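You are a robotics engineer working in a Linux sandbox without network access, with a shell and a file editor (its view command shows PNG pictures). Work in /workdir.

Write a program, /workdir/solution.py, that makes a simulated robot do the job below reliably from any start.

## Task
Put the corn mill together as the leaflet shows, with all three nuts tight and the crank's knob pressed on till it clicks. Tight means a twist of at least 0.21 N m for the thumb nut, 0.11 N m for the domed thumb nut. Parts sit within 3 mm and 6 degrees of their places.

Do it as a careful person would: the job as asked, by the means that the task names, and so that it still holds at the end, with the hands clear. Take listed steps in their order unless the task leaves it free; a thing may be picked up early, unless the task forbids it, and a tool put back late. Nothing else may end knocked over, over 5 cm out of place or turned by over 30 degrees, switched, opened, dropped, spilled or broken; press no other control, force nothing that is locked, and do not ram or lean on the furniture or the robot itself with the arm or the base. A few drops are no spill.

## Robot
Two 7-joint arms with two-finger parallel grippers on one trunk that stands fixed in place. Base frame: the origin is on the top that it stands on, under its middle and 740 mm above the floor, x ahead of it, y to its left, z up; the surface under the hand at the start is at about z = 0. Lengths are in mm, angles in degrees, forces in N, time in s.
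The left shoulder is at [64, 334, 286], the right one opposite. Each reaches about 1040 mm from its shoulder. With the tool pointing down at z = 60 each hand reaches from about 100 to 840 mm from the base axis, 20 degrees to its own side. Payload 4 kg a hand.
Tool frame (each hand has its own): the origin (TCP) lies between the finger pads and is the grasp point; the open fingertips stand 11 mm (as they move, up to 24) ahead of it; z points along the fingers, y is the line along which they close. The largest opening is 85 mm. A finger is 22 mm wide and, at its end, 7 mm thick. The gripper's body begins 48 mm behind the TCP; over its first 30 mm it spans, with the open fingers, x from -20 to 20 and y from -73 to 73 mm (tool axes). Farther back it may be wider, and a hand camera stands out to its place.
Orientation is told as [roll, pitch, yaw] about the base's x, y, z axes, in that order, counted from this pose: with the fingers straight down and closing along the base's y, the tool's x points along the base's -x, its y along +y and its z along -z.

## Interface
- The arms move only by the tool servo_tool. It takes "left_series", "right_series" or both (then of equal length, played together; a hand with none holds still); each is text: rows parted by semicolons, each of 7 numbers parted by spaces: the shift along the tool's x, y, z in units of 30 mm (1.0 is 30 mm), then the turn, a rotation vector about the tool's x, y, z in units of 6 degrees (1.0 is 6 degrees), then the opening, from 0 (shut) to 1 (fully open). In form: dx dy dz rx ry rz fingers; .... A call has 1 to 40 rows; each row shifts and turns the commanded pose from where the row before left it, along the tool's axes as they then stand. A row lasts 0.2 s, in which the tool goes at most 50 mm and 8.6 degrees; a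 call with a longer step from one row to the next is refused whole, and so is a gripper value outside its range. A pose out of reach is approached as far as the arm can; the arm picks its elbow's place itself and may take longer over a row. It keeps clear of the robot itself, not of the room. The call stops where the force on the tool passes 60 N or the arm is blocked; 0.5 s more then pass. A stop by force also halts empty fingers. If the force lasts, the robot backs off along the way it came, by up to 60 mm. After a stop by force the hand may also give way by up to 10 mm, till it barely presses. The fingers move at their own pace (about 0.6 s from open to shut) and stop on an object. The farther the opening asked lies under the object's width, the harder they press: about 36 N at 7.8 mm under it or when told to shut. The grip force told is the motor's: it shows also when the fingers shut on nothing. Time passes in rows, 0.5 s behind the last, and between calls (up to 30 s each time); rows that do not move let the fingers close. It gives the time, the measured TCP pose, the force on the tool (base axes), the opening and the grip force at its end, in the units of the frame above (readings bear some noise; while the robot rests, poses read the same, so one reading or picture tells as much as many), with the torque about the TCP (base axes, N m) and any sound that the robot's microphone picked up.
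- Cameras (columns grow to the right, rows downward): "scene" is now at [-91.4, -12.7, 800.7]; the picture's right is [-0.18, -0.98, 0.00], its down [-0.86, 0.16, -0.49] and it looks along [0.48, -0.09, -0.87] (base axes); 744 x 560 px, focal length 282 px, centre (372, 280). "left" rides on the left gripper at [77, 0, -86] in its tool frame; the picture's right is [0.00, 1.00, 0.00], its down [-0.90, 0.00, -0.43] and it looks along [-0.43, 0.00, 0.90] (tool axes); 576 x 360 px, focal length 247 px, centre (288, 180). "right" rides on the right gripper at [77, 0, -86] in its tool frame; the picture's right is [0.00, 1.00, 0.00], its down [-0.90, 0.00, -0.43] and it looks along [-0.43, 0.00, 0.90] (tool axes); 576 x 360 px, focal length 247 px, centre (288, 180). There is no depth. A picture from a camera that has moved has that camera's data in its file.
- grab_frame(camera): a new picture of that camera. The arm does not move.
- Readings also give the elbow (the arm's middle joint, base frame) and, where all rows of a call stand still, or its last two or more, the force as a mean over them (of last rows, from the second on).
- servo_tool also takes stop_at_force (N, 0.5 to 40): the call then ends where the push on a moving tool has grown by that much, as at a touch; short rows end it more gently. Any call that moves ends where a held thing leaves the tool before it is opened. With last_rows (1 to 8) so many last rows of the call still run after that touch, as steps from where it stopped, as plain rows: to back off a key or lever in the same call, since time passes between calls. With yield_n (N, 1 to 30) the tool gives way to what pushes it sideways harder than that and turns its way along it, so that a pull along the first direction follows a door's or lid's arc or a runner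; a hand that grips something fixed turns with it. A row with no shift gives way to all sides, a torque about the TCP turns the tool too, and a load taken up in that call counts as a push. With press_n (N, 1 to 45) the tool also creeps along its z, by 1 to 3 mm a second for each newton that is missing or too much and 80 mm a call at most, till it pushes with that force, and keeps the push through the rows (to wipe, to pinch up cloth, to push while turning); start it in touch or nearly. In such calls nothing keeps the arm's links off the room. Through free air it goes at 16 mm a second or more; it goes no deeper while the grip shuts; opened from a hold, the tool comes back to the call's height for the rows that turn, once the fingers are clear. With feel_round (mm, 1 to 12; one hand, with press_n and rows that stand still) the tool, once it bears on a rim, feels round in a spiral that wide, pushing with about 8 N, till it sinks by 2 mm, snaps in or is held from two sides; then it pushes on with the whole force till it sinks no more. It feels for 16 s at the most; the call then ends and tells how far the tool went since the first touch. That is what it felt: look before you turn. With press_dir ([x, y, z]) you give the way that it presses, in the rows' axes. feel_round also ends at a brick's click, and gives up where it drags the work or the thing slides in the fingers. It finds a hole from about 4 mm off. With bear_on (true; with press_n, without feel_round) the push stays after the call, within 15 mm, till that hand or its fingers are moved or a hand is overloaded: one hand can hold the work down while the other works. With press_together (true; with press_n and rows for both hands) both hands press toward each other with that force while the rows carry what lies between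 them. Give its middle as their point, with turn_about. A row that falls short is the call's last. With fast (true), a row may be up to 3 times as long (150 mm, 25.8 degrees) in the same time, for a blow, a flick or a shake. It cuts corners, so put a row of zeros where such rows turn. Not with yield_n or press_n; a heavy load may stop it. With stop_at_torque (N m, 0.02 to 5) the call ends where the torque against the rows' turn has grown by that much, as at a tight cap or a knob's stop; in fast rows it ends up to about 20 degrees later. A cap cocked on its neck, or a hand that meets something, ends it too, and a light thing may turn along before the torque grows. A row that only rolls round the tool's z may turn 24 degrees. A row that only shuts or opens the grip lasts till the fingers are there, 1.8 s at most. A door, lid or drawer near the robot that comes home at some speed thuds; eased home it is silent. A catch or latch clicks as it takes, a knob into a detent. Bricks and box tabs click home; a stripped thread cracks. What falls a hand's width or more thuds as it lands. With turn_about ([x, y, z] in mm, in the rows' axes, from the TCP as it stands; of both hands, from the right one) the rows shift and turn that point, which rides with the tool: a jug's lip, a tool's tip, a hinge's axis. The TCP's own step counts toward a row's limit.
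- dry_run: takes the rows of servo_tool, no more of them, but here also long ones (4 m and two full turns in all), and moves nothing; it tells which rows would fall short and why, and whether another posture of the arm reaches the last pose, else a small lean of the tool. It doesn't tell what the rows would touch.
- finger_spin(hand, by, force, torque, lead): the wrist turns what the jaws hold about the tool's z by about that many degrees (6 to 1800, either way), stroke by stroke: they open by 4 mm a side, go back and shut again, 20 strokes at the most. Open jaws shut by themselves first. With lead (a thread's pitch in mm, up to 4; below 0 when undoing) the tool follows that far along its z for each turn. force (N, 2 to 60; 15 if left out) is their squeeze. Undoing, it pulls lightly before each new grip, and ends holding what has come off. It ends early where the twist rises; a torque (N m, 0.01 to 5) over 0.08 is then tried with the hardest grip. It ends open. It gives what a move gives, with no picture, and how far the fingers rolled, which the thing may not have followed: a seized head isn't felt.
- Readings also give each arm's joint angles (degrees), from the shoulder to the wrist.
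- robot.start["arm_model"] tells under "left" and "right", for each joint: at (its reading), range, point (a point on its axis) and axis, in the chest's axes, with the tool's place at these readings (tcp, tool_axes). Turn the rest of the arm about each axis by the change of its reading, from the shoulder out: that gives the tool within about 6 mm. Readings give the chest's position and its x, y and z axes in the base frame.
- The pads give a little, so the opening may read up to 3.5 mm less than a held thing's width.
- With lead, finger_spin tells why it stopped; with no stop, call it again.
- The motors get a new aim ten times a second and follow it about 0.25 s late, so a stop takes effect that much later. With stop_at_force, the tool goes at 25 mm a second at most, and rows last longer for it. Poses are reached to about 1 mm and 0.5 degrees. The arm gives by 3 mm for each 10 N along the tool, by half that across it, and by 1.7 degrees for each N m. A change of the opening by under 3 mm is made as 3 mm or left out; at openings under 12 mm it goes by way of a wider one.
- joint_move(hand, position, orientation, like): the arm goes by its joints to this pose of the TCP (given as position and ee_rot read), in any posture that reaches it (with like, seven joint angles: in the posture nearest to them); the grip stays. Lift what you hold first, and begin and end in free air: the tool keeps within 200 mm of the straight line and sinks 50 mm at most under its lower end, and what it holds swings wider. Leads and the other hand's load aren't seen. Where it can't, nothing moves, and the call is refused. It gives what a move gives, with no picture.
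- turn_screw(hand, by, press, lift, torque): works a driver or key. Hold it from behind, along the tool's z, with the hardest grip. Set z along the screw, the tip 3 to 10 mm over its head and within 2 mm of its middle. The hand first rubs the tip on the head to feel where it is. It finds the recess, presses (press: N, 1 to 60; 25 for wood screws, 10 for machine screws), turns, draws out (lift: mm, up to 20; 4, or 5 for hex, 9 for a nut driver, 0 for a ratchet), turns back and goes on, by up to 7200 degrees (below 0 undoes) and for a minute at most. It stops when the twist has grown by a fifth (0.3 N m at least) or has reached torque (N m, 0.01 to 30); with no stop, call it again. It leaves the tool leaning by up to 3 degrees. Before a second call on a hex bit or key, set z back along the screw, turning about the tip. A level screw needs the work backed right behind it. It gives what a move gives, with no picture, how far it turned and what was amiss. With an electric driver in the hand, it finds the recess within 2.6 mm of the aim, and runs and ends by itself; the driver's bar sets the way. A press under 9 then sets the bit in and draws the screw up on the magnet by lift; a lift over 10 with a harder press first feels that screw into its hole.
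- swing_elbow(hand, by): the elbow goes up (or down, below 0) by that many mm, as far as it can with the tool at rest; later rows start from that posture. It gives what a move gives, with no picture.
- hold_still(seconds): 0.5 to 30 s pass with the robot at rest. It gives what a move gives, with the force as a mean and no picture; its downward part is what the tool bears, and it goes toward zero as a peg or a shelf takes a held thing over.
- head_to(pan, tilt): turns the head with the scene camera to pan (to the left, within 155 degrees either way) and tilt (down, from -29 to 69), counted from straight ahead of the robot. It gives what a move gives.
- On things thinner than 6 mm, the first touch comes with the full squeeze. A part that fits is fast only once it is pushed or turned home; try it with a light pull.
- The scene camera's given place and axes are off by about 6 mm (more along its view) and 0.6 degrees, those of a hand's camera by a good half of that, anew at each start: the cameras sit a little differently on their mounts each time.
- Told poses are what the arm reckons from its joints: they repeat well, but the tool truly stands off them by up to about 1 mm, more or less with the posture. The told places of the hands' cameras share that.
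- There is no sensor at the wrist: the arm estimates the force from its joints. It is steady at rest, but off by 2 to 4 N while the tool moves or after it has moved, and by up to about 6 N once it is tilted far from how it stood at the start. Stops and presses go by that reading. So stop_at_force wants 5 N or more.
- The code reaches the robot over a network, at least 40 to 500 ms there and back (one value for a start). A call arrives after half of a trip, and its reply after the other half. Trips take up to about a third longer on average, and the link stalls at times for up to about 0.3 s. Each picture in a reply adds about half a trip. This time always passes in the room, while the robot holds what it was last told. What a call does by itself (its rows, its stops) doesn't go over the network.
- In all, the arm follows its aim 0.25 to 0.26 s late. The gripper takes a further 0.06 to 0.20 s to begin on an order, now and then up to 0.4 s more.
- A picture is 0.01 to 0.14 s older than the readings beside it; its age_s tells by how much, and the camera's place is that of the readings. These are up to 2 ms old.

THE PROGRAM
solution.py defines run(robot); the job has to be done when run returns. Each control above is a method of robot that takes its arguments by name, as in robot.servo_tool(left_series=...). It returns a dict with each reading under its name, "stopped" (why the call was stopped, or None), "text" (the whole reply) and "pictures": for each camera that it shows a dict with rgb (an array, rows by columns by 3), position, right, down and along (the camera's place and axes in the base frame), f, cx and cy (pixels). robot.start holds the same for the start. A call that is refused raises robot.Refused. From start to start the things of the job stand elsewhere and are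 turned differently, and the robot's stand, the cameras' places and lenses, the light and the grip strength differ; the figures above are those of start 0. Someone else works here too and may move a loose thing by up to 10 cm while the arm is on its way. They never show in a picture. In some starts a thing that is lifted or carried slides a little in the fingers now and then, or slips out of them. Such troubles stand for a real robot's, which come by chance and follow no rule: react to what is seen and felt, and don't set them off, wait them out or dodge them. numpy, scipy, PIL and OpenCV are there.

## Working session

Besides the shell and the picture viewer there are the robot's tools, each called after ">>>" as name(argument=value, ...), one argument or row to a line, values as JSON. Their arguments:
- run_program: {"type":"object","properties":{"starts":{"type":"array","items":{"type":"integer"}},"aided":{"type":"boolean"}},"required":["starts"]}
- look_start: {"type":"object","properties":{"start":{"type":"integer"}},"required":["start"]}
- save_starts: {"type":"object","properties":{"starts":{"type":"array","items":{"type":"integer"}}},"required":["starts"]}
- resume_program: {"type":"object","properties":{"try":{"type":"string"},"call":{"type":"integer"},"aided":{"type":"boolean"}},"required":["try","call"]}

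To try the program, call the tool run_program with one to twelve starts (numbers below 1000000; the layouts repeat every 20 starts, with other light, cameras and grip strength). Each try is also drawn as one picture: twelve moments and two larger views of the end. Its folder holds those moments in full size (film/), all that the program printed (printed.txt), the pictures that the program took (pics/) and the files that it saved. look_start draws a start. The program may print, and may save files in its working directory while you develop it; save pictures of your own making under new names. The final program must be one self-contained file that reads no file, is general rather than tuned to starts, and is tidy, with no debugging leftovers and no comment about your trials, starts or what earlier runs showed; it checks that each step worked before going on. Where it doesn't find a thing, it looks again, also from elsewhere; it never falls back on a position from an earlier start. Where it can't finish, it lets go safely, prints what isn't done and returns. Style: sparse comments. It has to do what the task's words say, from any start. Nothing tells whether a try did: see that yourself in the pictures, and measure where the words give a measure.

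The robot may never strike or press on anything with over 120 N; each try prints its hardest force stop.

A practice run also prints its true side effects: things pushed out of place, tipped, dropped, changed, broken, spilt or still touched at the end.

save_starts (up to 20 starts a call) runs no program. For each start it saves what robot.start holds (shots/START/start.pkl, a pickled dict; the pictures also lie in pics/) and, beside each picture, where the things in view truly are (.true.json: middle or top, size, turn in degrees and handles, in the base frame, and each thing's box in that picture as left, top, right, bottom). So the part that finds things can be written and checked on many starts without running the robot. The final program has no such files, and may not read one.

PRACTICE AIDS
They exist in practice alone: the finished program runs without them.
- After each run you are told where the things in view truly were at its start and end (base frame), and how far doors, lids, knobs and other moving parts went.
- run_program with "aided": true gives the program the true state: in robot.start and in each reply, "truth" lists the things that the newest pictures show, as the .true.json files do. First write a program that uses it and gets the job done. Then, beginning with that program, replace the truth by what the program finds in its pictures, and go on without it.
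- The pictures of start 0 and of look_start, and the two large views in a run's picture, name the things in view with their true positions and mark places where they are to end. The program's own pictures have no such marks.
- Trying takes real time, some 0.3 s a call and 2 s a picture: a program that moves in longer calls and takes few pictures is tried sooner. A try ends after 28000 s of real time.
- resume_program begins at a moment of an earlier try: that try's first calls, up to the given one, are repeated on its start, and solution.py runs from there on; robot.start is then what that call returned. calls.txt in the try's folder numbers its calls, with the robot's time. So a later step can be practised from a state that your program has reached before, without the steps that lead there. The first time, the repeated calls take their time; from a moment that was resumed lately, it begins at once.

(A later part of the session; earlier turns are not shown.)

```bash
cd /workdir; cat src/j_scout.py
```

```text
# ---------------------------------------------------------------- looking around

# Things that may be taken for each other are told apart together; the big ones come first.
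KINDS = ([CASE], [DRAWER], [HOPPER], [HOLDER], [BRIDGE], [CRANK], [KNOB], [RING_BURR, SLEEVE, SLEEVE, CONE_BURR],
         [BUSH, THUMB_NUT, THUMB_NUT, SETTING_RING], [DOMED_NUT])
IN_HOLDER = shift(z=8)


def alike(model, other):
    return model is other or any(model in kind and other in kind for kind in KINDS)


class Station:
    """A tool pose from which an arm's camera sees the target clear of the fingers, slanting towards the yaw."""

    def __init__(self, arm, target, yaw, slant, distance):
        sight = apply(arm.camera, distance * unit(np.array([0, -0.24, 1])))
        self.arm, self.T, self.distance = arm, tool_pose(target, yaw, slant - 12) @ shift(*-sight), distance
        self.q, hand = arm.chain.posture(self.T), hand_spheres(FULL_GAP)
        self.free = (self.q is not None and lowest(self.T, hand) > arm.room.floor
                     and arm.room.clearance(arm, self.q, hand, other=False)[0] > 25)

    def covers(self, points, things=()):
        lens = self.arm.lens
        lens.T = self.T @ self.arm.camera
        above_fingers = lens.project(points)[:, 1] / lens.size[1] < 0.63
        near = np.linalg.norm(points - lens.eye, axis=1) < self.distance + 100
        return lens.shows(points, things, 15) & above_fingers & near

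    def effort(self):
        return 1 + np.abs(self.q - self.arm.q).max() / 250

    def visit(self):
        """The picture from there, or None if the arm finds no way."""
        try:
            self.arm.travel(self.T)
        except NoWay:
            return None
        if self.arm.gap < 60:
            self.arm.fingers(FULL_GAP)
        return self.arm.room.look(self.arm)


class Scout:
    """Keeps the places of the room's things true to what the cameras show."""

    def __init__(self, room):
        self.room, self.cells, self.searches, self.examined, self.surveyed = room, None, {}, set(), False
        self.suspects = []  # sightings that led nowhere; the next search takes only close-ups for them
        self.vague = []  # what the last search sighted but could not make out
        room.inventory = [Thing(model, None, lost=True) for model in itertools.chain([LEAFLET], *KINDS)]
        room.inventory.append(Thing(SPINDLE, IN_HOLDER, room.the(HOLDER)))

    @property
    def free_arms(self):
        return [arm for arm in self.room.arms if arm.load is None]

    @property
    def missing(self):
        return [thing for thing in self.room.inventory if thing.lost and thing.model is not LEAFLET]

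    def overview(self, find):
        """What find() makes of the head's picture; the head turns while that is nothing."""
        for pan in None, 0, -25, 25:
            if pan is not None:
                self.room.arms[0].call('head_to', pan=pan, tilt=58)
            found = find(self.room.look())
            if found is not None:
                return found
        return None

    def survey(self):
        room, leaflet = self.room, self.room.the(LEAFLET)
        for arm in room.arms:
            arm.go(raised(arm.T, max(room.floor + 40 - arm.T[2, 3], 0)))
        room.table = self.overview(find_table)
        if room.table is None:
            raise Trouble('the table is not to be seen')
        cells = apply(room.table, list(itertools.product(range(-385, 386, 22), range(-583, 584, 22), [10])))
        self.cells = cells[room.fixed_distance(cells) > 10]
        for arm in room.arms:
            views = [room.look(arm)]
            arm.park()
            calibrate(arm, views + [room.look(arm)])
        leaflet.own = self.overview(lambda view: find_leaflet(view, room))
        leaflet.lost = leaflet.own is None
        views = self.search()
        if not leaflet.lost:
            seek(leaflet, views, room.things, 36, np.arange(-5, 5.1))
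            settle(leaflet, views, room.things)
        self.surveyed = True

    def search(self):
        """Looks for all that is lost: first round where it was, then all over the table, ever more closely."""
        room, views, sighted, doubts, wanted = self.room, [], {}, self.suspects, self.missing
        last = {thing: thing.centre * [1, 1, 0] for thing in wanted if thing.own is not None}
        rounds = [(140, 2, 300, 6), (280, 2, 330, 15)] if last else []
        rounds += [(np.inf, 1, 400, 60), (np.inf, 1, 360, 10), (np.inf, 2, 330, 30)]
        for count, (reach, times, distance, spare) in enumerate(rounds):
            self.set_floor()
            cells = self.cells[room.open_space(self.cells) > 8]
            if reach < np.inf:
                cells = cells[np.linalg.norm(cells[:, None] - list(last.values()), axis=-1).min(1) < reach]
            cells = cells[sum((self.shown(cells, view) for view in views), np.zeros(len(cells))) < times]
            for view in self.sweep(cells, distance, spare):
                views.append(view)
                if last:  # a falling part may have knocked others away
                    self.glance(view)
            for thing in self.missing:
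                if thing not in wanted:
                    wanted.append(thing)
                    last[thing] = thing.centre * [1, 1, 0]
            unsure = doubts[:3]
            for _ in range(3):
                views += [view for thing in unsure for view in self.examine(thing, wanted, sighted)]
                doubts = self.recognise(wanted, views, sighted, anyhow=bool(last) or count > 1)
                unsure = [thing for thing in room.loose if thing in wanted and len(close_ups(thing, views)) < 2
                          and (thing in last or thing.T[2, 2] < 0.99 and thing.model is not KNOB)]
                if not unsure:
                    break
            note('still lost', [thing.name for thing in wanted if thing.lost])
            if not self.missing:
                break
        self.vague = [seen for seen in doubts if evidence(seen, showing(seen, views), room.things) > 0.22]
        self.examined -= set(wanted)
        self.examined |= {thing for thing in wanted if not thing.lost and len(close_ups(thing, views)) > 1}
        self.searches, self.suspects = {thing: self.searches.get(thing, 0) + 1 for thing in self.missing}, []
        self.set_floor()
        if room.the(CASE) in wanted and not room.the(CASE).lost:
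            self.find_front(room.the(CASE))
        return views

    def set_floor(self):
        room = self.room
        lost = {thing.model for thing in room.inventory if thing.root.lost}
        room.floor = 230.0 if CASE in lost else 185.0 if lost & {SPINDLE, DRAWER} else 100.0

    def examine(self, thing, wanted, sighted):
        """Takes two slanting pictures from close by, which tell what lies there and how."""
        self.set_floor()
        views, yaw, spread = [], heading(thing.T[:, 2]), 180 if abs(thing.T[2, 2]) > 0.9 else 40
        for _ in range(2):
            view = self.look_closely(thing.hull[::9], 220, yaw, spread, 45)
            if view:
                views.append(view)
                yaw, spread = heading(thing.centre - view.eye) + 180, 110
        others = [other for other in self.room.things if other.root not in wanted]
        for model in {other.model for other in wanted if alike(other.model, thing.model)} if views else ():
            nearby = [near for rest in RESTS[model] for near in poses_near(thing.centre, model, rest, views, others)]
            sighted[model, views[0]] = [near for near in nearby if self.room.has_space_for(near)]
        return views

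    def catch_up(self, needed):
        """Searches for what is lost: once for any thing, three times for those of the needed shapes."""
        if not self.surveyed:
            self.survey()
        due = [thing for thing in self.missing if self.searches.get(thing, 0) < (3 if thing.model in needed else 1)]
        for thing, other in itertools.product(due, self.room.loose):  # it may lie where another is thought to be
            reach = 200 * self.searches.get(thing, 0)
            other.lost |= thing.own is not None and np.linalg.norm(thing.centre - other.centre) < reach
        if due:
            self.search()

    def distrust(self, model):
        for thing in self.room.loose:
            if thing.model is model:
                self.suspects.append(Thing(model, thing.T))
                thing.lost = True

    def shown(self, cells, view):
        return view.shows(cells, self.room.things, 15) & (np.linalg.norm(cells - view.eye, axis=1) < 520)

    def sweep(self, cells, distance, spare):
        """Takes pictures till they show all but so many of the cells, as far as the arms can."""
        stations = []
        for arm, (x, y) in itertools.product(self.free_arms, np.unique(np.rint(cells[:, :2] / 100), axis=0) * 100):
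            target = np.array([x, y, 0])
            for yaw in heading(target - arm.chain.shoulder) + np.array([0, 90, 180, 270]):
                tries = (Station(arm, target, yaw, slant, distance + more)
                         for slant, more in ((5, 0), (20, 80), (-20, 80)))
                stations += itertools.islice((station for station in tries if station.free), 1)
        covered, worth, views = {station: station.covers(cells) for station in stations}, np.ones(len(cells)), []
        while stations and worth.sum() > spare and len(views) < 12:
            stations.sort(key=lambda station: -worth[covered[station]].sum() / station.effort())
            gains = [worth[station.covers(cells, self.room.things)].sum() / station.effort()
                     for station in stations[:10]]
            if max(gains) < spare / 10:
                break
            station = stations.pop(np.argmax(gains))
            view = station.visit()
            if view:
                views.append(view)
                worth[covered[station]] *= 0.5
                worth[self.shown(cells, view)] = 0
        note('swept', len(cells), len(views), worth.sum())
        return views

    def look_closely(self, points, distance, yaw, spread, slant):
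        """A picture of the points, slanting towards about this heading; None if there is none to be had."""
        options, middle = [], points.mean(0)
        for arm, by, side in itertools.product(self.free_arms, np.linspace(-spread, spread, 9), (1, -1)):
            for less, more in (0, 0), (15, 0), (15, 110):
                station = Station(arm, middle, yaw + by + 180 * (side < 0), side * (slant - less), distance + more)
                if station.free:
                    shown = station.covers(points, self.room.things).mean()
                    options.append((abs(by) / spread + less / 10 + more / 40 + station.effort() - 6 * shown, station))
        return next(filter(None, (station.visit() for _, station in sorted(options, key=first)[:4])), None)

    def recognise(self, wanted, views, sighted, anyhow):
        """Places those of the wanted things that the pictures show; gives the doubtful sightings of the others."""
        room, doubts = self.room, []
        for thing in wanted:
            thing.base, thing.lost = None, True
        for kind in (*KINDS, [SPINDLE]):
            things = [thing for thing in wanted if thing.model in kind]
            for model, view in itertools.product(dict.fromkeys(thing.model for thing in things), views):
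                for rest in RESTS[model] if anyhow else [RESTS[model][model is KNOB]]:
                    if (model, rest, view) not in sighted:
                        count = kind.count(model) + (1 if model.radius > 55 else 3)
                        sighted[model, rest, view] = sightings(view, room, model, rest, count, room.things)
            candidates = [seen for some in sighted.values() for seen in some if seen.model in kind
                          and (all(np.linalg.norm(seen.centre - other.centre) > 30 for other in self.suspects)
                               or len(close_ups(seen, views)) > 1)]
            found, runners_up = identify(candidates, views, room.things, [thing.model for thing in things])
            doubts += runners_up
            for seen in found:
                thing = next(thing for thing in things if thing.lost and thing.model is seen.model)
                thing.own, thing.lost = seen.T, False
        spindle, holder = room.the(SPINDLE), room.the(HOLDER)
        if spindle.lost and not holder.lost:
            standing = Thing(SPINDLE, IN_HOLDER, holder)
            note('standing', evidence(standing, showing(standing, views), room.things))
            if evidence(standing, showing(standing, views), room.things) > 0.2:
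                spindle.own, spindle.base, spindle.lost = IN_HOLDER, holder, False
            else:
                doubts.insert(0, standing)
        return doubts

    def find_front(self, case):
        """The case's long sides look alike from above; its label tells the front."""
        for _ in range(4):
            face = apply(case.T, list(itertools.product((-73, 0, 73), [-62], (20, 40))))
            view = self.look_closely(face, 280, heading(case.T[:3, 1]), 45, 40)
            if view:
                self.confirm(case, view)
                if shows_label(view, case, self.room.besides(case)):
                    return
            case.T = case.T @ turn(Z, 180)
        case.lost = True

    def spot_crank(self):
        """Looks which way the crank on the mill points; small differences are left to the hands."""
        case, crank, things = self.room.the(CASE), self.room.the(CRANK), self.room.things
        view = self.look_closely(apply(case.T, circle(PIN_X, 200, 30)[:, :3]), 240, 0, 180, 15)
        if view:
            self.confirm(case, view)
            start, kept = crank.own, Outline(view, crank, things).score()
            score, by = fit_along(crank, view, things, lambda by: turn(Z, by) @ start, np.arange(-180, 180, 1.5))
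            note('crank', kept, by, score)
            if abs(by) < 2.5 or score < max(kept + 0.1, 0.3):
                crank.own = start

    def confirm(self, thing, view):
        """Fits the thing anew and gives the score; where the picture has nothing there, it counts as lost."""
        thing, things = thing.root, self.room.things
        before = thing.T
        score, share = refit(thing, view, things, 0.5 if thing.model is CASE else 3.0)
        note('confirm', thing.name, score, share, (thing.T - before)[:3, 3], rotvec(inverse(before) @ thing.T)[2])
        if share < 0.15:
            thing.T = before
        elif score < (0.3 if thing.model is CASE else 0.36):
            thing.T, thing.lost = before, True
            raise Trouble(f'the {thing.name} is not where it was')
        return score

    def cross_check(self, thing, view, score):
        """Counts the thing as lost, with its like, if the picture has it facing another way or being one of them."""
        kin = [other for other in self.room.inventory
               if other.base is None and other.model is not thing.model and alike(other.model, thing.model)]
        rivals = [Thing(thing.model, spun(thing, flip)) for flip in flips(thing)[1:]]
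        if thing.T[2, 2] > 0.9:
            rivals += [Thing(model, thing.T) for model in dict.fromkeys(other.model for other in kin)]
        scores = [refit(rival, view, self.room.besides(thing))[0] for rival in rivals]
        note('rivals', np.array(scores))
        if max(scores, default=0) > score + 0.08:
            for other in [thing] + [other for other in kin if other.model is rivals[np.argmax(scores)].model]:
                other.lost = True
            raise Trouble(f'the {thing.name} is not as it seemed')

    def glance(self, view):
        """Notes which of the loose things in plain sight have been nudged, or are no longer at their places."""
        for thing in self.room.loose + [self.room.the(HOLDER)]:
            if not thing.lost and np.linalg.norm(thing.centre - view.eye) < 380 and view.shows(thing.hull[::9]).all():
                seen, others = Thing(thing.model, thing.T), self.room.besides(thing)
                kept = Outline(view, seen, others).score()
                score, share = refit(seen, view, others)
                note('glance', thing.name, kept, score, share, (seen.T - thing.T)[:2, 3])
                thing.lost = share > 0.8 and score < 0.27
                if share > 0.8 and score > max(kept + 0.25, 0.5):
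                    thing.T = seen.T
```

```bash
cd /workdir; cat src/e_motion.py
```

```text
# ---------------------------------------------------------------- room and motion

def load_spheres(model, in_hand):
    return np.c_[apply(in_hand, model.hull), np.full(len(model.hull), 1.5)]


def lowest(tool, spheres):
    return (apply(tool, spheres[:, :3])[:, 2] - spheres[:, 3]).min()


def gaps(some, others):
    """The least gap between two sets of spheres (centres by posture, radii), for each posture."""
    (a, ra), (b, rb) = some, others
    return (np.linalg.norm(a[:, :, None] - b[:, None], axis=-1) - ra[:, None] - rb).min((1, 2))


class Room:
    """The table with its two walls, and everything that stands on it."""
    HALF = np.array([400.0, 600.0])

    def __init__(self):
        self.table, self.inventory, self.arms, self.sounds = None, [], [], ''
        self.errand = None  # the arm that set out last, and where to
        self.floor = 290.0  # the arms travel above this, as things not yet found may be that tall

    @property
    def things(self):
        """The things whose places are known."""
        return [thing for thing in self.inventory if not thing.root.lost]

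    @property
    def loose(self):
        return [thing for thing in self.things if thing.base is None and thing.model not in (CASE, HOLDER, LEAFLET)]

    def besides(self, thing):
        return [other for other in self.things if other is not thing]

    def the(self, model):
        return next(thing for thing in self.inventory if thing.model is model)

    def wall_distance(self, points):
        p = apply(inverse(self.table), points)
        return np.minimum(self.HALF[0] - p[..., 0], self.HALF[1] + p[..., 1])

    def edge_distance(self, points):
        return (self.HALF - np.abs(apply(inverse(self.table), points)[..., :2])).min(-1)

    def fixed_distance(self, points):
        """Distance to the mast and to the arms' pedestals."""
        d = MAST.distance(points)
        for arm in self.arms:
            d = np.minimum(d, PEDESTAL.distance(points - arm.foot))
        return d

    def open_space(self, points, but=None):
        return np.min([self.fixed_distance(points)] + [thing.distance(points) for thing in self.besides(but)], 0)

    def has_space_for(self, thing):
        return (self.edge_distance(thing.centre) > -15 and self.wall_distance(thing.hull).min() > -12
                and self.fixed_distance(thing.hull).min() > -5)

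    def look(self, arm=None):
        """A new picture from that arm's camera, or from the head's."""
        name = arm.name if arm else 'scene'
        picture = self.arms[0].robot.grab_frame(camera=name)['pictures'][name]
        return self.view(picture, arm)

    def view(self, picture, arm=None):
        view = View(picture)
        if arm:
            view.tool, view.T = arm.T, arm.T @ arm.camera
        parts = [a.chain.spheres(a.q, hand_spheres(a.gap)) for a in self.arms]
        spheres = np.vstack([np.c_[centres[0], radii + 1.2] for centres, radii in parts]
                            + [beads(a.foot, a.chain.shoulder, 54, 9) for a in self.arms]
                            + [beads((0, 0, 10), (0, 0, 60), 54, 3), beads((-100, 0, 97), (55, 0, 97), 32, 7),
                               beads((0, 0, 100), (-169, 0, 769), 27, 28)])
        spheres = spheres[np.linalg.norm(spheres[:, :3] - view.eye, axis=1) > spheres[:, 3] + 20]
        view.spheres = spheres[:, :3], spheres[:, 3]
        return view

    def clearance(self, arm, qs, hand, ignore=(), other=True):
        """Free space round the arm at each posture. Walls get a margin, unless the first ignored thing is as near."""
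        centres, radii = arm.chain.spheres(qs, hand)
        links = len(radii) - len(hand)
        radii[:links] += 5
        d = SHOULDER.distance(centres - arm.twin.foot)
        for distance in self.wall_distance, self.fixed_distance:
            margins = np.full(len(radii), 11.0)
            if ignore:
                margins[links:] = np.minimum(11, distance(ignore[0].hull).min() - 4 + np.maximum(-hand[:, 2], 0) / 8)
            d = np.minimum(d, distance(centres) - margins)
        d[:, :3] = np.inf
        d[:, 3:links] = np.minimum(d[:, 3:links], centres[:, 3:links, 2])
        for thing in self.things:
            if thing not in ignore and thing is not arm.load:
                near = np.linalg.norm(centres - thing.centre, axis=-1) < thing.model.radius + radii + 60
                if near.any():
                    d[near] = np.minimum(d[near], thing.distance(centres[near]))
        own_arm = gaps((centres[:, links:], radii[links:]), (centres[:, :5], radii[:5] - 8))
        free = np.minimum((d - radii).min(1), own_arm)
        if other:
            free = np.minimum(free, gaps((centres, radii + 10), arm.twin.body(arm.twin.q)))
        return np.minimum(free, 60.0)


class Arm:
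    PARK = np.array([0.0, -22.0, 0.0, 100.0, 0.0, 102.0, 0.0])
    HIGH = (5, 85), (-5, 95), (15, 60), (-22, 100), (-10, 80)

    def __init__(self, robot, name, room):
        self.robot, self.name, self.room = robot, name, room
        self.chain = Chain(robot.start['arm_model'][name], np.array(robot.start['chest position']))
        self.foot = self.chain.shoulder * [1, 1, 0]
        self.load, self.grip, self.opening, self.busy, self.setbacks = None, None, 1.0, False, []
        self.read(robot.start)
        self.aim, self.lens = self.T, View(robot.start['pictures'][name])
        self.camera = inverse(self.T) @ self.lens.T
        room.arms.append(self)

    @property
    def twin(self):
        return self.room.arms[self is self.room.arms[0]]

    @property
    def roll(self):
        """How far the wrist is turned from the middle of its range, about the tool's z."""
        return self.q[6] * self.chain.signs[6]

    def read(self, reply):
        def get(key):
            return np.array(reply[f'{self.name}_{key}'], float)
        R = Rotation.from_euler('xyz', get('ee_rot'), degrees=True).as_matrix() @ FINGERS_DOWN
        self.T, self.q, self.gap = pose(R, get('position')), get('joint angles'), float(get('finger_gap'))
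        self.squeeze = float(get('finger_force'))

    def call(self, tool, **arguments):
        try:
            reply = getattr(self.robot, tool)(**arguments)
        except self.robot.Refused as refusal:
            self.take_in(self.robot.hold_still(seconds=0.5))
            self.aim = self.T
            raise NoWay(f'the {self.name} arm refuses: {refusal}') from refusal
        return self.take_in(reply)

    def take_in(self, reply):
        self.room.sounds += str(reply.get('heard', ''))
        for arm in self.room.arms:
            arm.read(reply)
        told = 'left the tool' in (reply['stopped'] or '')
        for arm in self.room.arms:
            if arm.load and (arm.gap < arm.grip.width - 3.5 or arm is self and told):
                thing, arm.load, arm.aim = arm.load, None, arm.T
                thing.ride_on(None)
                thing.lost = True
                raise Trouble(f'the {thing.name} slipped out of the fingers')
        return reply

    def reluctance(self, tool):
        """What counts against a tool pose after setbacks thereabouts; too many bar it."""
        cost = sum(2 + 2 * (np.linalg.norm(rotvec(inverse(T) @ tool)) < 20) for T in self.setbacks
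                   if np.linalg.norm((T - tool)[:2, 3]) < 60)
        return cost if cost < 16 else np.inf

    def spheres(self):
        hand = hand_spheres(self.gap)
        if self.load is None:
            return hand
        return np.vstack([hand, load_spheres(self.load.model, self.load.own)])

    def body(self, qs, hand=None):
        """The arm's moving parts and its load, as the other arm has to reckon with them."""
        if hand is None:
            hand = hand_spheres(self.gap)[::2] if self.busy else COARSE_HAND
        if self.load:
            hand = np.vstack([hand, [*apply(self.load.own, self.load.model.middle), self.load.model.radius]])
        centres, radii = self.chain.spheres(qs, hand)
        return centres[:, 1:], radii[1:]

    def rows(self, poses):
        rows, last = [], self.aim
        for T in poses:
            step = inverse(last) @ T
            rows.append(' '.join(f'{v:.5f}' for v in [*step[:3, 3] / 30, *rotvec(step) / 6, self.opening]))
            last = T
        return '; '.join(rows)

    def play(self, poses, **options):
        """Runs the tool through the poses; tells why it stopped, or None."""
        for i in range(0, len(poses), 40):
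            chunk = poses[i:i + 40]
            reply = self.call('servo_tool', **{f'{self.name}_series': self.rows(chunk)}, **options)
            self.aim = chunk[-1]
            if reply['stopped'] or 'press_n' in options:
                self.aim = self.T
            if reply['stopped']:
                return reply['stopped']
        return None

    def line(self, *goals, step=40.0, degrees=8.0, **options):
        poses = [self.aim]
        for goal in goals:
            poses += between(poses[-1], goal, step, degrees)
        return self.play(poses[1:], **options)

    def go(self, *goals, **options):
        """As line, where nothing should be in the way."""
        stopped = self.line(*goals, **options)
        if stopped:
            raise Trouble(f'the {self.name} arm was stopped: {stopped}')

    def press(self, force, poses, **options):
        """Runs through the poses while pushing down."""
        self.play(poses, press_n=force, press_dir=(-self.T[2, :3]).tolist(), **options)

    def fingers(self, gap):
        self.opening = float(np.clip(gap / FULL_GAP, 0, 1))
        return self.play([self.aim])

    def joint_way_is_free(self, a, b, hand, margin):
        n = 2 + int(np.abs(b - a).max() / 3)
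        qs = np.linspace(a, b, n)
        centres, radii = self.chain.spheres(qs[[0, -1]], hand)
        floor = min(self.room.floor, (centres[..., 2] - radii)[:, 3:].min() - 3)
        centres, radii = self.chain.spheres(qs, hand)
        if (centres[..., 2] - radii)[:, 3:].min() < floor:
            return False
        free = self.room.clearance(self, qs, hand)
        ramp = np.abs(qs - a).max(1) * 0.7, np.abs(qs - b).max(1) * 0.7
        return bool(np.all(free >= np.minimum(margin, np.minimum(free[0] + ramp[0], free[-1] + ramp[1]) - 1)))

    def joint_way(self, goal, margin=20.0):
        """Postures that lead to the goal without touching anything, or None."""
        hand = self.spheres()

        def free(a, b):
            return self.joint_way_is_free(a, b, hand, margin)
        if free(self.q, goal):
            return [goal]
        vias = [v for v in self.vias(goal) if v is not None and self.chain.slack(v) > 0]
        vias = [v for v, room in zip(vias, self.room.clearance(self, np.array(vias), hand)) if room > margin]
        outs, ins = [v for v in vias if free(self.q, v)], [v for v in vias if free(v, goal)]

        def cost(way):  # a load is carried low
            heights = self.chain.forward(way[:-1])[0][:, 2, 3] * (self.load is not None)
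            length = np.abs(np.diff([self.q, *way], axis=0)).max(1).sum()
            return length + 30 * len(way) + (heights.max() + heights[0]) / 2
        ways = sorted(([a, goal] if a is b else [a, b, goal] for a in outs for b in ins), key=cost)
        return next((w for w in ways if len(w) == 2 or free(w[0], w[1])), None) or self.sampled_way(goal, free, margin)

    def vias(self, goal):
        """Postures a little above the straight way to the goal, and drawn-in ones high over it."""
        ends = self.chain.forward([self.q, goal])[0][:, 2, 3]
        for share in 0, 0.25, 0.5, 0.75, 1:
            q = self.q + share * (goal - self.q)
            T = self.chain.forward(q)[0]
            for z in ends.mean() + 10, ends.max() + 5, ends.max() + 50:
                yield self.chain.refine(raised(T, z - T[2, 3]), q)
            for (lean, bend), roll in itertools.product(self.HIGH, {self.q[6], goal[6]}) if share % 0.5 == 0 else ():
                yield np.array([q[0], lean, 0, bend, 0, 180 - lean - bend, roll])

    def sampled_way(self, goal, free, margin):
        """Grows a tree of free steps from either end till the two meet."""
        random, hand = np.random.default_rng(0), self.spheres()
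        trees = [[[self.q]], [[goal]]]
        spread = np.array([50, 40, 0, 40, 30, 30, 50])
        low, high = np.minimum(self.q, goal) - spread, np.maximum(self.q, goal) + spread
        low[1] = max(low[1], -25)
        for k in range(600):
            target = np.clip(random.uniform(low, high), *(self.chain.limits + [8, -8]).T)
            branch = min(trees[k % 2], key=lambda way: np.abs(way[-1] - target).max())
            q = branch[-1] + (target - branch[-1]) * min(1, 35 / np.abs(target - branch[-1]).max())
            centres, radii = self.chain.spheres(q, hand)
            if (centres[0, :, 2] - radii).min() < 150 or self.chain.forward(q)[0][2, 2] > -0.3:
                continue
            if self.room.clearance(self, q, hand)[0] < margin or not free(branch[-1], q):
                continue
            trees[k % 2].append(branch + [q])
            other = min(trees[1 - k % 2], key=lambda way: np.abs(way[-1] - q).max())
            if free(q, other[-1]):
                rest, way = (branch + [q] + other[::-1])[::1 - 2 * (k % 2)], [self.q]
                while len(rest) > 1:
                    rest = rest[next(i for i in range(len(rest) - 1, 0, -1) if i == 1 or free(rest[0], rest[i])):]
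                    way.append(rest[0])
                return way[1:]
        return None

    def joint_step(self, q, T=None, depth=0):
        T = self.chain.forward(q)[0] if T is None else T
        angles = Rotation.from_matrix(T[:3, :3] @ FINGERS_DOWN).as_euler('xyz', degrees=True)
        try:
            reply = self.call('joint_move', hand=self.name, position=T[:3, 3].tolist(), orientation=angles.tolist(),
                              like=q.tolist())
        except NoWay:
            if depth == 2:
                raise
            self.joint_step((self.q + q) / 2, None, depth + 1)
            return self.joint_step(q, T, depth + 1)
        self.aim = self.T if reply['stopped'] else T
        return reply['stopped']

    def follow(self, way, T=None):
        for via in way:
            stopped = self.joint_step(via, T if via is way[-1] else None)
            if stopped:
                raise Trouble(f'the {self.name} arm was stopped: {stopped}')
            if np.abs(self.q - via).max() > 25 and via is not way[-1]:
                raise NoWay(f'the {self.name} arm took another posture')

    def back_out(self):
        """From a tight spot, takes the tool a short straight way into the open; tells whether it did."""
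        hand = self.spheres()
        here = self.room.clearance(self, self.q, hand)[0]
        best = here + 15, None
        for way in unit(np.array(list(itertools.product((-1, 0, 1), (-1, 0, 1), (0.2, 1))))):
            qs = [self.chain.refine(shift(*way * far) @ self.T, self.q) for far in range(10, 101, 10)]
            if all(q is not None and self.chain.slack(q) > 0 for q in qs):
                free = self.room.clearance(self, np.array(qs), hand)
                if free.min() > min(here, 20) - 1:
                    best = max(best, (free[-1] + way[2], way), key=first)
        if best[1] is not None:
            self.go(shift(*best[1] * 100) @ self.T, step=5, stop_at_force=12)
        return best[1] is not None

    def park(self, *twin_bodies):
        """Draws the arm in, turned so that it leaves room for the other arm in these postures."""
        goals = [np.r_[swing, self.PARK[1:6], np.clip(self.q[6], -120, 120)] for swing in range(-150, 151, 30)]

        def cost(goal):
            return sum(max(100 - gaps(body, self.body(goal)).min(), 0) for body in twin_bodies) + abs(goal[0]) / 10
        for goal in sorted(goals, key=cost):
            if np.abs(goal - self.q)[:6].max() < 12:
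                return
            way = self.joint_way(goal) if self.room.clearance(self, goal, self.spheres())[0] > 25 else None
            if way:
                return self.follow(way)
        if self.back_out():
            self.park(*twin_bodies)

    def travel(self, T, then=()):
        """Takes the tool to T through free air. The other arm leaves room, also for the tool poses that follow."""
        self.room.errand, qs = (self, T), [self.chain.posture(P) for P in (T, *then)]
        if qs[0] is None:
            raise NoWay(f'the {self.name} arm does not reach there')
        twin, ends = self.twin, np.array([q for q in qs if q is not None])
        needed = self.body(np.vstack([np.linspace(self.q, qs[0], 8)[1:], ends]))
        if not twin.busy and gaps(needed, twin.body(twin.q)).min() < 60:
            twin.park(needed, self.body(ends))
        if gaps(self.body(ends, hand_spheres(self.gap)), twin.body(twin.q)).min() < 5:
            raise NoWay(f'the {twin.name} arm is in the way')
        way = self.joint_way(qs[0]) or self.back_out() and self.joint_way(qs[0])
        if not way:
            raise NoWay(f'the {self.name} arm has no free way')
        self.follow(way, T)
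```

```bash
cd /workdir; cat dev/run_dev.py dev/run_drop.py dev/build.py dev/final.py dev/dry.py
```

```text
def run(robot):
    first_ = STATE['start'] if STATE else robot.start
    tap, states = Tap(robot, first_), []
    def save(): pickle.dump(dict(start=first_, now=robot.start, states=states, state=STATE), open('log.pkl', 'wb'))
    try:
        job = Job(tap); JOB.append(job)
        if STATE: restore(job, STATE, robot.start); job.scout.surveyed = True
        for i, step in enumerate(STEPS):
            if (STATE['step'] if STATE else 0) <= i and i in LAST:
                job.arms[0].call('hold_still', seconds=0.5)
                states.append(state_of(job, i)); note('=== step', i); save()
                if not job.do(step): print('FAILED', i); note('FAILED', i); break
        job.arms[0].call('hold_still', seconds=0.5)
        states.append(state_of(job, max(LAST) + 1)); note('=== end')
        job.leave(); job.room.look(); print('end')
    except Exception:
        note(traceback.format_exc()[-1500:]); print(traceback.format_exc()[-150:])
    finally:
        save()

TRUE_NAMES={'CASE':'corn mill case','DRAWER':'meal drawer','BUSH':'brass bush','DOMED_NUT':'domed thumb nut','KNOB':'crank knob'}
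def true_name(m): return next((v for k,v in TRUE_NAMES.items() if globals()[k] is m), m.name)
def compare(th):
    for e in LOG[::-1][:30]:
        c=[t for t in e['reply'].get('truth') or [] if t['name']==true_name(th.model)]
        if c:
            t=min(c,key=lambda t:np.linalg.norm(np.array(t['centre'])-th.centre)); h=th.hull
            return note('COMPARE',th.name,'lost' if th.lost else 'found','belief',(h.min(0)+h.max(0))/2,th.T[2,:3],'truth',t['centre'],t['tilt'],t['yaw'],t['foot_top_z'])
    note('COMPARE',th.name,'lost' if th.lost else 'found','no truth')
def run(robot):
    tap, states = Tap(robot, robot.start), []
    def save(): pickle.dump(dict(start=robot.start, now=robot.start, states=states, state=None), open('log.pkl', 'wb'))
    rnd=np.random.default_rng(int(abs(sum(robot.start['left_position'])+sum(robot.start['right_position']))*10)+SEED)
    job = Job(tap); JOB.append(job); room=job.room
    search, take, due = job.scout.search, job.take, set()
    def search_():
        wanted=[t for t in room.inventory if t.lost and t.own is not None]
        views=search()
        for t in wanted: compare(t)
        return views
    def take_(thing, plan):
        take(thing, plan)
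        if thing.model not in due: return
        due.discard(thing.model); arm=plan.arm
        places=job.free_places(thing,[(0,0)])
        for n in range(600):
            phi=rnd.uniform(*((110,150) if n<300 and rnd_high else (70,110)))
            a=rnd.uniform(0,2*np.pi)
            T=turn(Z,rnd.uniform(0,360))@turn([np.cos(a),np.sin(a),0],phi)@shift(*-thing.model.middle)
            h=rnd.uniform(40,80+n%300/2)
            T=shift(*places[rnd.integers(len(places))%(3*len(places)//8+1)][:2,3],h-apply(T,thing.model.hull)[:,2].min())@T
            tool=T@inverse(thing.own); q=arm.chain.posture(tool); hand=hand_spheres(FULL_GAP)
            if q is None or tool[2,2]>0.3 or arm.chain.slack(q)<8 or room.clearance(arm,q,np.vstack([hand,arm.spheres()]),other=False)[0]<25 or (apply(tool,hand[:,:3])[:,2]-hand[:,3]).min()<30: continue
            try: arm.travel(tool)
            except NoWay: continue
            note('DROP',thing.name,phi,h,T[:3,3])
            arm.load=None; thing.ride_on(None); thing.lost=True
            arm.fingers(FULL_GAP); arm.call('hold_still',seconds=1)
            arm.line(shift(*-tool[:3,2]*60)@tool); arm.setbacks=[]; room.errand=None
            raise Trouble('dropped on purpose')
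    job.scout.search, job.take = search_, take_
    def stand_up(model):
        for attempt in range(5):
            try:
                if attempt: job.withdraw()
                job.scout.catch_up([model])
                for arm in job.arms:
                    if arm.load: job.put_back(arm)
                th=room.the(model)
                if th.lost: return note('RESULT',model.name,'lost')
                if model in due:
                    plans=sorted(ways_to_take(th,job.arms,GRIPS[model]),key=lambda p:p.cost-abs(p.grip.tilt)/2)
                    if not plans: return note('RESULT',model.name,'no take')
                    job.take(th,plans[0]); job.put_back(plans[0].arm); return note('RESULT',model.name,'not dropped')
                ups=GRIPS[model] if model in (DRAWER,CRANK) else upright_grips(model)
                k=[s.model for s in STEPS].index(model); seat=hanging(0,0) if model is CRANK else STEPS[k].seat
                job.prepare(th,job.case.T@seat,60,job.arms,ups)
                if th.T[2,2]>.99:
                    job.scout.examine(th); compare(th)
                return note('RESULT',model.name,'done')
            except Trouble as t:
                note('TROUBLE',str(t)); job.weigh(t)
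                if isinstance(t,NoPlan): break
        note('RESULT',model.name,'failed')
    try:
        job.arms[0].call('hold_still', seconds=0.5); states.append(state_of(job,0)); save()
        job.scout.catch_up([CASE])
        late=[CRANK]+list(rnd.choice([THUMB_NUT,DOMED_NUT,KNOB,SETTING_RING],2,replace=False))
        early=list(rnd.choice([DRAWER,RING_BURR,SPINDLE,CONE_BURR,HOPPER,SLEEVE,BRIDGE,BUSH],5,replace=False))
        note('plan',[m.name for m in late+early])
        for m in late:
            note('=== stand up',m.name); due.add(m); rnd_high=rnd.random()<.6; job.weigh(None); stand_up(m); due.clear(); job.withdraw()
        due.update(early)
        for i,step in enumerate(STEPS[:9]):
            if not due: break
            rnd_high=rnd.random()<.6
            job.arms[0].call('hold_still', seconds=0.5); states.append(state_of(job,i)); note('=== step',i); save()
            dropped=step.model in due; ok=job.do(step)
            if dropped or not ok: note('RESULT',step.model.name,'fitted' if ok else 'failed')
            if not ok and i in (1,2,5,6,7): break
        job.leave(); room.look(); print('end')
    except Exception:
        note(traceback.format_exc()[-1500:]); print(traceback.format_exc()[-150:])
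    finally:
        save()
SEED=0
"""build.py runner last [run step]"""
import sys,glob,pickle,base64,zlib,numpy as np
s=''.join(open(f).read() for f in sorted(glob.glob('/workdir/src/*.py')))+open('/workdir/dev/harness.py').read()
s+='LAST = %s\n'%sys.argv[2]
if len(sys.argv)>3:
    d=pickle.load(open(f'/workdir/runs/{sys.argv[3]}/log.pkl','rb'))
    st=dict([x for x in d['states'] if x['step']==int(sys.argv[4])][-1]); st['start']={k:v for k,v in d['start'].items() if k not in('truth','text')}
    st['start']['pictures']={k:dict(p,rgb=p['rgb'] if k=='scene' else p['rgb']*0) for k,p in st['start']['pictures'].items()}
    s+='import zlib\nSTATE = pickle.loads(zlib.decompress(base64.b64decode(%r)))\nBASE = STATE["call"]\n'%base64.b64encode(zlib.compress(pickle.dumps(st)))
    print('resume at call',st['call'],glob.glob(f'/workdir/runs/{sys.argv[3]}*'))
else: s+='STATE, BASE = None, 0\n'
s+=open(f'/workdir/dev/run_{sys.argv[1]}.py').read()
open('/workdir/solution.py','w').write(s); compile(s,'s','exec')
"""Builds the final program and checks it for unused or undefined names."""
import glob,re,ast,builtins,collections,sys
s=''.join(l for f in sorted(glob.glob('/workdir/src/*.py')) for l in open(f) if not l.lstrip().startswith('note('))
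assert 'note(' not in s and 'traceback' not in s
tree=ast.parse(s); open(sys.argv[1] if len(sys.argv)>1 else '/workdir/solution.py','w').write(s)
loads=collections.Counter(n.id for n in ast.walk(tree) if isinstance(n,ast.Name) and isinstance(n.ctx,ast.Load))
attrs=collections.Counter(n.attr for n in ast.walk(tree) if isinstance(n,ast.Attribute) and isinstance(n.ctx,ast.Load))
defined=set(dir(builtins))
for n in ast.walk(tree):
    if isinstance(n,(ast.FunctionDef,ast.ClassDef)):
        defined.add(n.name)
        if not loads[n.name] and not attrs[n.name] and not n.name.startswith('__') and n.name!='run': print('unused def',n.name)
    if isinstance(n,ast.Name) and isinstance(n.ctx,ast.Store):
        defined.add(n.id)
        if not loads[n.id] and not attrs[n.id] and n.id!='_': print('unused name',n.id,n.lineno)
    if isinstance(n,ast.arg): defined.add(n.arg)
    if isinstance(n,ast.ExceptHandler): defined.add(n.name)
    if isinstance(n,ast.alias):
        defined.add(n.asname or n.name)
        if not loads[n.asname or n.name]: print('unused import',n.name)
    if isinstance(n,ast.Attribute) and isinstance(n.ctx,ast.Store) and not attrs[n.attr]: print('unused attr',n.attr,n.lineno)
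    if isinstance(n,ast.FunctionDef):
        used={m.id for m in ast.walk(n) if isinstance(m,ast.Name) and isinstance(m.ctx,ast.Load)}
        for m in ast.walk(n):
            k=m.id if isinstance(m,ast.Name) and isinstance(m.ctx,ast.Store) else m.arg if isinstance(m,ast.arg) else None
            if k and k not in used and k not in('_','self'): print('unused local',k,'in',n.name,m.lineno)
print('undefined',set(loads)-defined,'long',[i+1 for i,l in enumerate(s.split('\n')) if len(l)>120],'lines',s.count('\n'),'comments',sum('#' in l for l in s.split('\n')))
"""Runs the whole job on a kinematic stand-in with perfect vision: python dev/dry.py layouts..."""
exec(open('/workdir/dev/fake.py').read())
import traceback
LAY=pickle.load(open('/workdir/dev/layouts.pkl','rb'))
OUT=[]
def note(*a):
    if a[0] in('set aside','TROUBLE','fork','crank yaw','drag','BUG'): OUT.append('<%s>'%' '.join(str(np.round(x,1)) if not isinstance(x,str) else x for x in a if not (isinstance(x,np.ndarray) and abs(x).max()>2)))
    if a[0]=='reach for': OUT.append('%s:%s%d/%d'%(a[1][:5],a[2][0],a[3],a[4]))
def fit_in_hand(load,view): return .7
def fit_along(thing,view,others,place,values):
    if thing.model is DRAWER:
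        v=-(thing.own[1,3]+21.3)
    else: v=0
    thing.own=place(v); return .7,v
Scout.confirm=lambda *a,**k:None
Scout.glance=Scout.cross_check=lambda *a,**k:None
def search(self):
    for t in self.room.inventory:
        if t.own is not None: t.lost=False
Scout.search=search
Room.look=lambda *a,**k:None
gap_=Job.drawer_gap
def gap(self,*a):
    seen=[]; Room.look=lambda *a:seen.append(1) or 1
    r=gap_(self,*a); Room.look=lambda *a,**k:None
    if not seen: OUT.append('<NO DRAWER VIEW>')
    return r
Job.drawer_gap=gap
Scout.spot_crank_=Scout.spot_crank
def spot(self):
    case=self.room.the(CASE); seen=[]; Room.look=lambda *a:seen.append(1) or 1
    self.look_closely(apply(case.T, circle(PIN_X, 200, 30)[:, :3]), 240, 0, 180, 15); Room.look=lambda *a,**k:None
    if not seen: OUT.append('<NO VIEW>')
Scout.spot_crank=spot
class Dry(Sim):
    calls=0; travel=0; width=0
    def joint_move(self,hand,position,orientation,like):
        self.calls+=1; self.high+=[position[2]]*any(a.load is not None and a.name==hand for a in self.job.arms); self.travel+=np.abs(np.array(like)-self.now[hand+'_joint angles']).max(); return Sim.joint_move(self,hand,position,orientation,like)
    def servo_tool(self,**k):
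        if 'press_n' in k: return dict(self.reply(),heard='snap')
        r=Sim.servo_tool(self,**k)
        for n in('left','right'):
            if self.now[n+'_joint angles'] is None: raise RuntimeError('out of reach')
            if self.now[n+'_finger_gap']==0: self.now[n+'_finger_gap']=self.width.get(n,0)
        return self.reply()
    spins=0
    def finger_spin(self,**k):
        self.spins+=1; self.now[k['hand']+'_finger_gap']=38
        return dict(self.reply(),**{"fingers rolled":1080},stopped=None if self.spins%2 else "torque asked for")
def make(s):
    sim=Dry(s); sim.width={}; sim.high=[]; job=sim.job=Job(sim); room=job.room
    room.table=find_table(View(sim.start['pictures']['scene'])); room.floor=100.
    cells=apply(room.table,list(itertools.product(range(-385,386,22),range(-583,584,22),[10]))); job.scout.cells=cells[room.fixed_distance(cells)>10]
    for t in LAY[s]:
        m=globals()[NAMES[t['name']]]; T=true_pose(t)
        if m is SPINDLE: m,T=HOLDER,raised(T,-8)
        th=next(x for x in room.inventory if x.model is m and x.lost); th.own,th.lost=T,False
    lf=room.the(LEAFLET); lf.own=find_leaflet(View(sim.start['pictures']['scene']),room); lf.lost=False
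    reach=job.reach_for
    def reach_for(thing,plan): sim.width[plan.arm.name]=plan.grip.width; reach(thing,plan)
    job.reach_for=reach_for
    hold,feel,pin=job.hold_crank,job.feel_top,job.find_pin
    def hold_crank(fork,h): sim.width[fork.arm.name]=22; hold(fork,h)
    def find_pin(*a):
        with contextlib.suppress(Trouble): pin(*a)
    job.hold_crank,job.feel_top,job.find_pin,job.scout.surveyed=hold_crank,lambda *a:feel(*a)*0,find_pin,True
    return sim,job
if __name__=='__main__':
  for s in map(int,sys.argv[1:]):
    sim,job=make(s); OUT.clear(); t0=time.time()
    miss=[t.name for t in job.room.inventory if t.lost]
    job.scout.catch_up=lambda n:None
    try:
        for a in job.arms: a.park()
        for step in STEPS:
            if step.model.name in miss: continue
            if not job.do(step): OUT.append('FAILED'); break
        job.leave()
    except Exception: OUT.append(traceback.format_exc()[-900:])
    print(s,miss,'%.0fs'%(time.time()-t0),sim.calls,int(sim.travel),'high %d/%d'%(sum(z>330 for z in sim.high),len(sim.high)),' '.join(OUT),flush=True)
```

```bash
cd /workdir; cat src/b_solid.py; cat dev/harness.py
```

```text
# ---------------------------------------------------------------- solids
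# An edge is a set of rows (point, tangent).

def segment(a, b, step):
    n = max(1, round(np.linalg.norm(b - a) / step))
    return np.hstack([a + np.outer((np.arange(n) + 0.5) / n, b - a), np.tile(unit(b - a), (n, 1))])


def circle(radius, z, step):
    a = np.linspace(0, 2 * np.pi, max(6, round(2 * np.pi * radius / step)), endpoint=False)
    return np.stack([radius * np.cos(a), radius * np.sin(a), z + 0 * a, -np.sin(a), np.cos(a), 0 * a], 1)


def moved(T, edges):
    return np.hstack([apply(T, edges[:, :3]), edges[:, 3:] @ T[:3, :3].T])


class Box:
    def __init__(self, xs, ys, zs, look=None, T=np.eye(4)):
        spans = np.array([xs, ys, zs], float)
        self.T, self.half = T @ shift(*spans.mean(1)), np.abs(spans[:, 1] - spans[:, 0]) / 2
        self.back, self.look = inverse(self.T), look

    def distance(self, points):
        d = np.abs(apply(self.back, points)) - self.half
        return np.linalg.norm(np.maximum(d, 0), axis=-1) + np.minimum(d.max(-1), 0)

    def edges(self, eye, step):
        corners = np.array(list(itertools.product((-1, 1), repeat=3)))
        return moved(self.T, np.vstack([segment(a * self.half, b * self.half, step)
                                        for a, b in itertools.combinations(corners, 2) if np.sum(a != b) == 1]))

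    def skin(self, step):
        ticks = [np.linspace(-h, h, max(3, math.ceil(2 * h / step) + 1)) for h in self.half]
        points = np.stack(np.meshgrid(*ticks), -1).reshape(-1, 3)
        return apply(self.T, points[np.any(np.abs(points) == self.half, 1)])


class Lathe:
    """A body of revolution about z; its section is given counterclockwise as (radius, height)."""
    STEP, PAD = 0.25, 12.0

    def __init__(self, section, look=None, T=np.eye(4)):
        self.section, self.look, self.T, self.back = np.array(section, float), look, T, inverse(T)
        self.sides = list(zip(self.section, np.roll(self.section, -1, 0)))
        self.low = np.array([0.0, self.section[:, 1].min() - self.PAD])
        self.high = self.section.max(0) + self.PAD

    def field(self):
        ticks = [np.arange(a, b + self.STEP, self.STEP) for a, b in zip(self.low, self.high)]
        grid = np.stack(np.meshgrid(*ticks, indexing='ij'), -1)
        nearest, inside = np.full(grid.shape[:2], np.inf), np.zeros(grid.shape[:2], bool)
        for a, b in self.sides:
            if a[0] == b[0] == 0:
                continue
            t = np.clip((grid - a) @ (b - a) / ((b - a) @ (b - a)), 0, 1)
            nearest = np.minimum(nearest, np.linalg.norm(grid - a - t[..., None] * (b - a), axis=-1))
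            if a[1] != b[1]:
                crossing = a[0] + (grid[..., 1] - a[1]) * (b[0] - a[0]) / (b[1] - a[1])
                inside ^= ((a[1] > grid[..., 1]) != (b[1] > grid[..., 1])) & (grid[..., 0] < crossing)
        return np.where(inside, -nearest, nearest)

    def distance(self, points):
        p = apply(self.back, points)
        rz = np.stack([np.hypot(p[..., 0], p[..., 1]), p[..., 2]], -1)
        near = np.clip(rz, self.low, self.high)
        i = np.rint((near - self.low) / self.STEP).astype(int)
        return self.field[i[..., 0], i[..., 1]] + np.linalg.norm(rz - near, axis=-1) * 0.9

    def edges(self, eye, step):
        """Sharp rims, and the outline as seen from the eye."""
        eye = apply(self.back, eye)
        off, azimuth = math.hypot(*eye[:2]), math.atan2(eye[1], eye[0])
        normals = [unit(np.array([b[1] - a[1], a[0] - b[0]])) for a, b in self.sides]
        found = []
        for (a, b), n, before in zip(self.sides, normals, np.roll(normals, 1, 0)):
            if a[0] > 0:
                rim = circle(a[0], a[1], step)
                to_eye = np.stack([rim[:, :2] @ eye[:2] / a[0] - a[0], eye[2] - rim[:, 2]], 1)
                found.append(rim[(n @ before < 0.65) | ((to_eye @ n > 0) != (to_eye @ before > 0))])
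            level = n[0] * a[0] - n[1] * (eye[2] - a[1])
            if n[0] > 0 and abs(level) < n[0] * off:
                for angle in azimuth + np.array([-1, 1]) * math.acos(level / (n[0] * off)):
                    ends = [np.array([r * math.cos(angle), r * math.sin(angle), z]) for r, z in (a, b)]
                    found.append(segment(*ends, step))
        return moved(self.T, np.vstack(found))

    def skin(self, step):
        rings = [circle(r, z, step)[:, :3] for a, b in self.sides if a[0] + b[0] > 0
                 for r, z in np.linspace(a, b, math.ceil(np.linalg.norm(b - a) / step), endpoint=False) if r > 0]
        return apply(self.T, np.vstack(rings))


def tube(outer, inner, low, high, look=None, T=np.eye(4)):
    return Lathe([(inner, low), (outer, low), (outer, high), (inner, high)], look, T)


class Model:
    """A thing's shape. Holes are (x, y, z, radius) of rims on its top; period is its symmetry about z, 0 if round."""

    def __init__(self, name, *solids, holes=(), period=0):
        self.name, self.solids, self.holes, self.period = name, solids, holes, period
        self.look = solids[0].look

    def hull(self):
        points = np.vstack([solid.skin(7.0) for solid in self.solids])
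        points = points[self.distance(points) > -0.3]
        return points[np.unique(np.rint(points / 5), axis=0, return_index=True)[1]]

    def middle(self):
        return (self.hull.min(0) + self.hull.max(0)) / 2 * ([1, 1, 1] if self.period else Z)

    def radius(self):
        return np.linalg.norm(self.hull - self.middle, axis=1).max()

    def distance(self, points):
        return functools.reduce(np.minimum, [solid.distance(points) for solid in self.solids])

    def edges(self, eye, step):
        edges = np.vstack([solid.edges(eye, step) for solid in self.solids if solid.look]
                          + [moved(shift(x, y), circle(r, z, step)) for x, y, z, r in self.holes])
        return edges[self.distance(edges[:, :3]) > -0.3]

    def hides(self, points, eye, slack=0.3):
        """Which of the points it hides from the eye."""
        rays, length = unit(eye - points), np.linalg.norm(eye - points, axis=1)
        along = np.sum((self.middle - points) * rays, 1)
        room = self.radius ** 2 - np.sum((self.middle - points) ** 2, 1) + along ** 2
        half = np.sqrt(np.maximum(room, 0))
        t, end = np.maximum(along - half, 0.6), np.minimum(along + half, length)
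        hidden, open_ = np.zeros(len(points), bool), np.flatnonzero(t < end)
        while len(open_):
            d = self.distance(points[open_] + rays[open_] * t[open_, None])
            hidden[open_] = d < -slack
            t[open_] += np.maximum(d + slack, 0.8 + 0.015 * t[open_])
            open_ = open_[~hidden[open_] & (t[open_] < end[open_])]
        return hidden


class Thing:
    """A thing in the room. It may ride on a base: another thing, or the arm that holds it."""

    def __init__(self, model, T, base=None, lost=False):
        self.model, self.name, self.own, self.base, self.lost = model, model.name, T, base, lost

    @property
    def root(self):
        return self.base.root if isinstance(self.base, Thing) else self

    @property
    def T(self):
        return self.base.T @ self.own if self.base else self.own

    @T.setter
    def T(self, T):
        self.own = inverse(self.base.T) @ T if self.base else T

    @property
    def centre(self):
        return apply(self.T, self.model.middle)

    @property
    def hull(self):
        return apply(self.T, self.model.hull)

    def ride_on(self, base):
        T, self.base = self.T, base
        self.T = T

    def distance(self, points):
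        return self.model.distance(apply(inverse(self.T), points))

    def hides(self, points, eye, slack=0.3):
        back = inverse(self.T)
        return self.model.hides(apply(back, points), apply(back, eye), slack)

import pickle, base64, traceback, time, io
np.set_printoptions(precision=2, suppress=True, linewidth=170)
LOG, JOB = [], []
NOTES = open('notes.txt', 'w') if __name__ != '__main__' else None
def note(*a):
    print('[%d %.0fs]' % (len(LOG) + BASE, next((e['reply']['time'] for e in LOG[::-1] if 'time' in e['reply']), 0)), *[round(float(x), 2) if isinstance(x, (float, np.floating)) else x[:70] if isinstance(x, str) and x.startswith('stopped') else x for x in a], file=NOTES, flush=True)
def pack(r):
    return dict(r, pictures={k: dict(p, rgb=cv2.imencode('.png', p['rgb'])[1]) for k, p in (r.get('pictures') or {}).items()})
class Tap:
    def __init__(self, robot, start):
        self._r, self.start, self.Refused = robot, start, robot.Refused
    def __getattr__(self, name):
        def f(**k):
            t0, st = time.time(), JOB and state_of(JOB[0], -1)
            try: r = getattr(self._r, name)(**k)
            except self.Refused as e:
                note('REFUSED', name, str(e)[:300], {a: np.round(b) for a, b in k.items() if a in ('position', 'like')}, JOB and [a.q.round() for a in JOB[0].arms]); REFUSED.append(len(LOG)); raise
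            LOG.append(dict(tool=name, args=k, reply=pack(r), state=st, wall=(t0, time.time())))
            if SINK: pickle.dump(LOG[-1], SINK); SINK.flush(); LOG[-1] = dict(reply={k: r[k] for k in ('time', 'truth') if k in r})
            extra = [l for l in r.get('text', '').split('\n') if not l.startswith(('time', 'left_', 'right_', 'chest', 'head', 'left j', 'right j')) and 'by as much as was asked' not in l]
            if extra and name != 'grab_frame': note('   >>', name, ' | '.join(extra)[:500])
            return r
        return f
REFUSED, SINK = [], open('calls.pkl', 'wb') if __name__ != '__main__' else None
def state_of(job, step):
    th = job.room.inventory
    def base(t): return None if t.base is None else th.index(t.base) if t.base in th else t.base.name
    def grip(a): return next(((m.name, (G + SPARE_GRIPS[m]).index(a.grip)) for m, G in GRIPS.items() if a.grip in G + SPARE_GRIPS[m]), None)
    return dict(step=step, call=len(LOG) + BASE, table=job.room.table, floor=job.room.floor, things=[(t.name, t.own, base(t), t.lost) for t in th],
                arms=[(a.camera, a.aim, a.opening, grip(a), a.busy) for a in job.arms])
def restore(job, st, now):
    room = job.room
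    models = {m.name: m for m in globals().values() if isinstance(m, Model)}
    room.table, room.floor = st['table'], st.get('floor', 100.)
    if room.table is not None:
        cells = apply(room.table, list(itertools.product(range(-385, 386, 22), range(-583, 584, 22), [10])))
        job.scout.cells = cells[room.fixed_distance(cells) > 10]
    room.inventory = [Thing(models[n], T, None, bool(lost and lost[0])) for n, T, b, *lost in st['things']]
    for t, (n, T, b, *_) in zip(room.inventory, st['things']):
        if b is not None: t.base = room.inventory[b] if isinstance(b, int) else job.arms[b == 'right']
        if t.model is CASE: job.case = t
    for a, (c, aim, o, *more) in zip(job.arms, st['arms']):
        if 'left_position' in now: a.read(now)
        a.camera, a.aim, a.opening = c, aim, o
        a.load = next((t for t in room.inventory if t.base is a), None)
        if more: a.grip, a.busy = more[0] and ((GRIPS[models[more[0][0]]] + SPARE_GRIPS[models[more[0][0]]]) * 3)[more[0][1]], more[1]

read_ = Arm.read
def read_more(self, reply):
    read_(self, reply); self.reply = reply
    self.force, self.torque = [np.array(reply[f'{self.name}_{k}'], float) for k in ('contact_force', 'wrist_torque')]
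Arm.read = read_more
```

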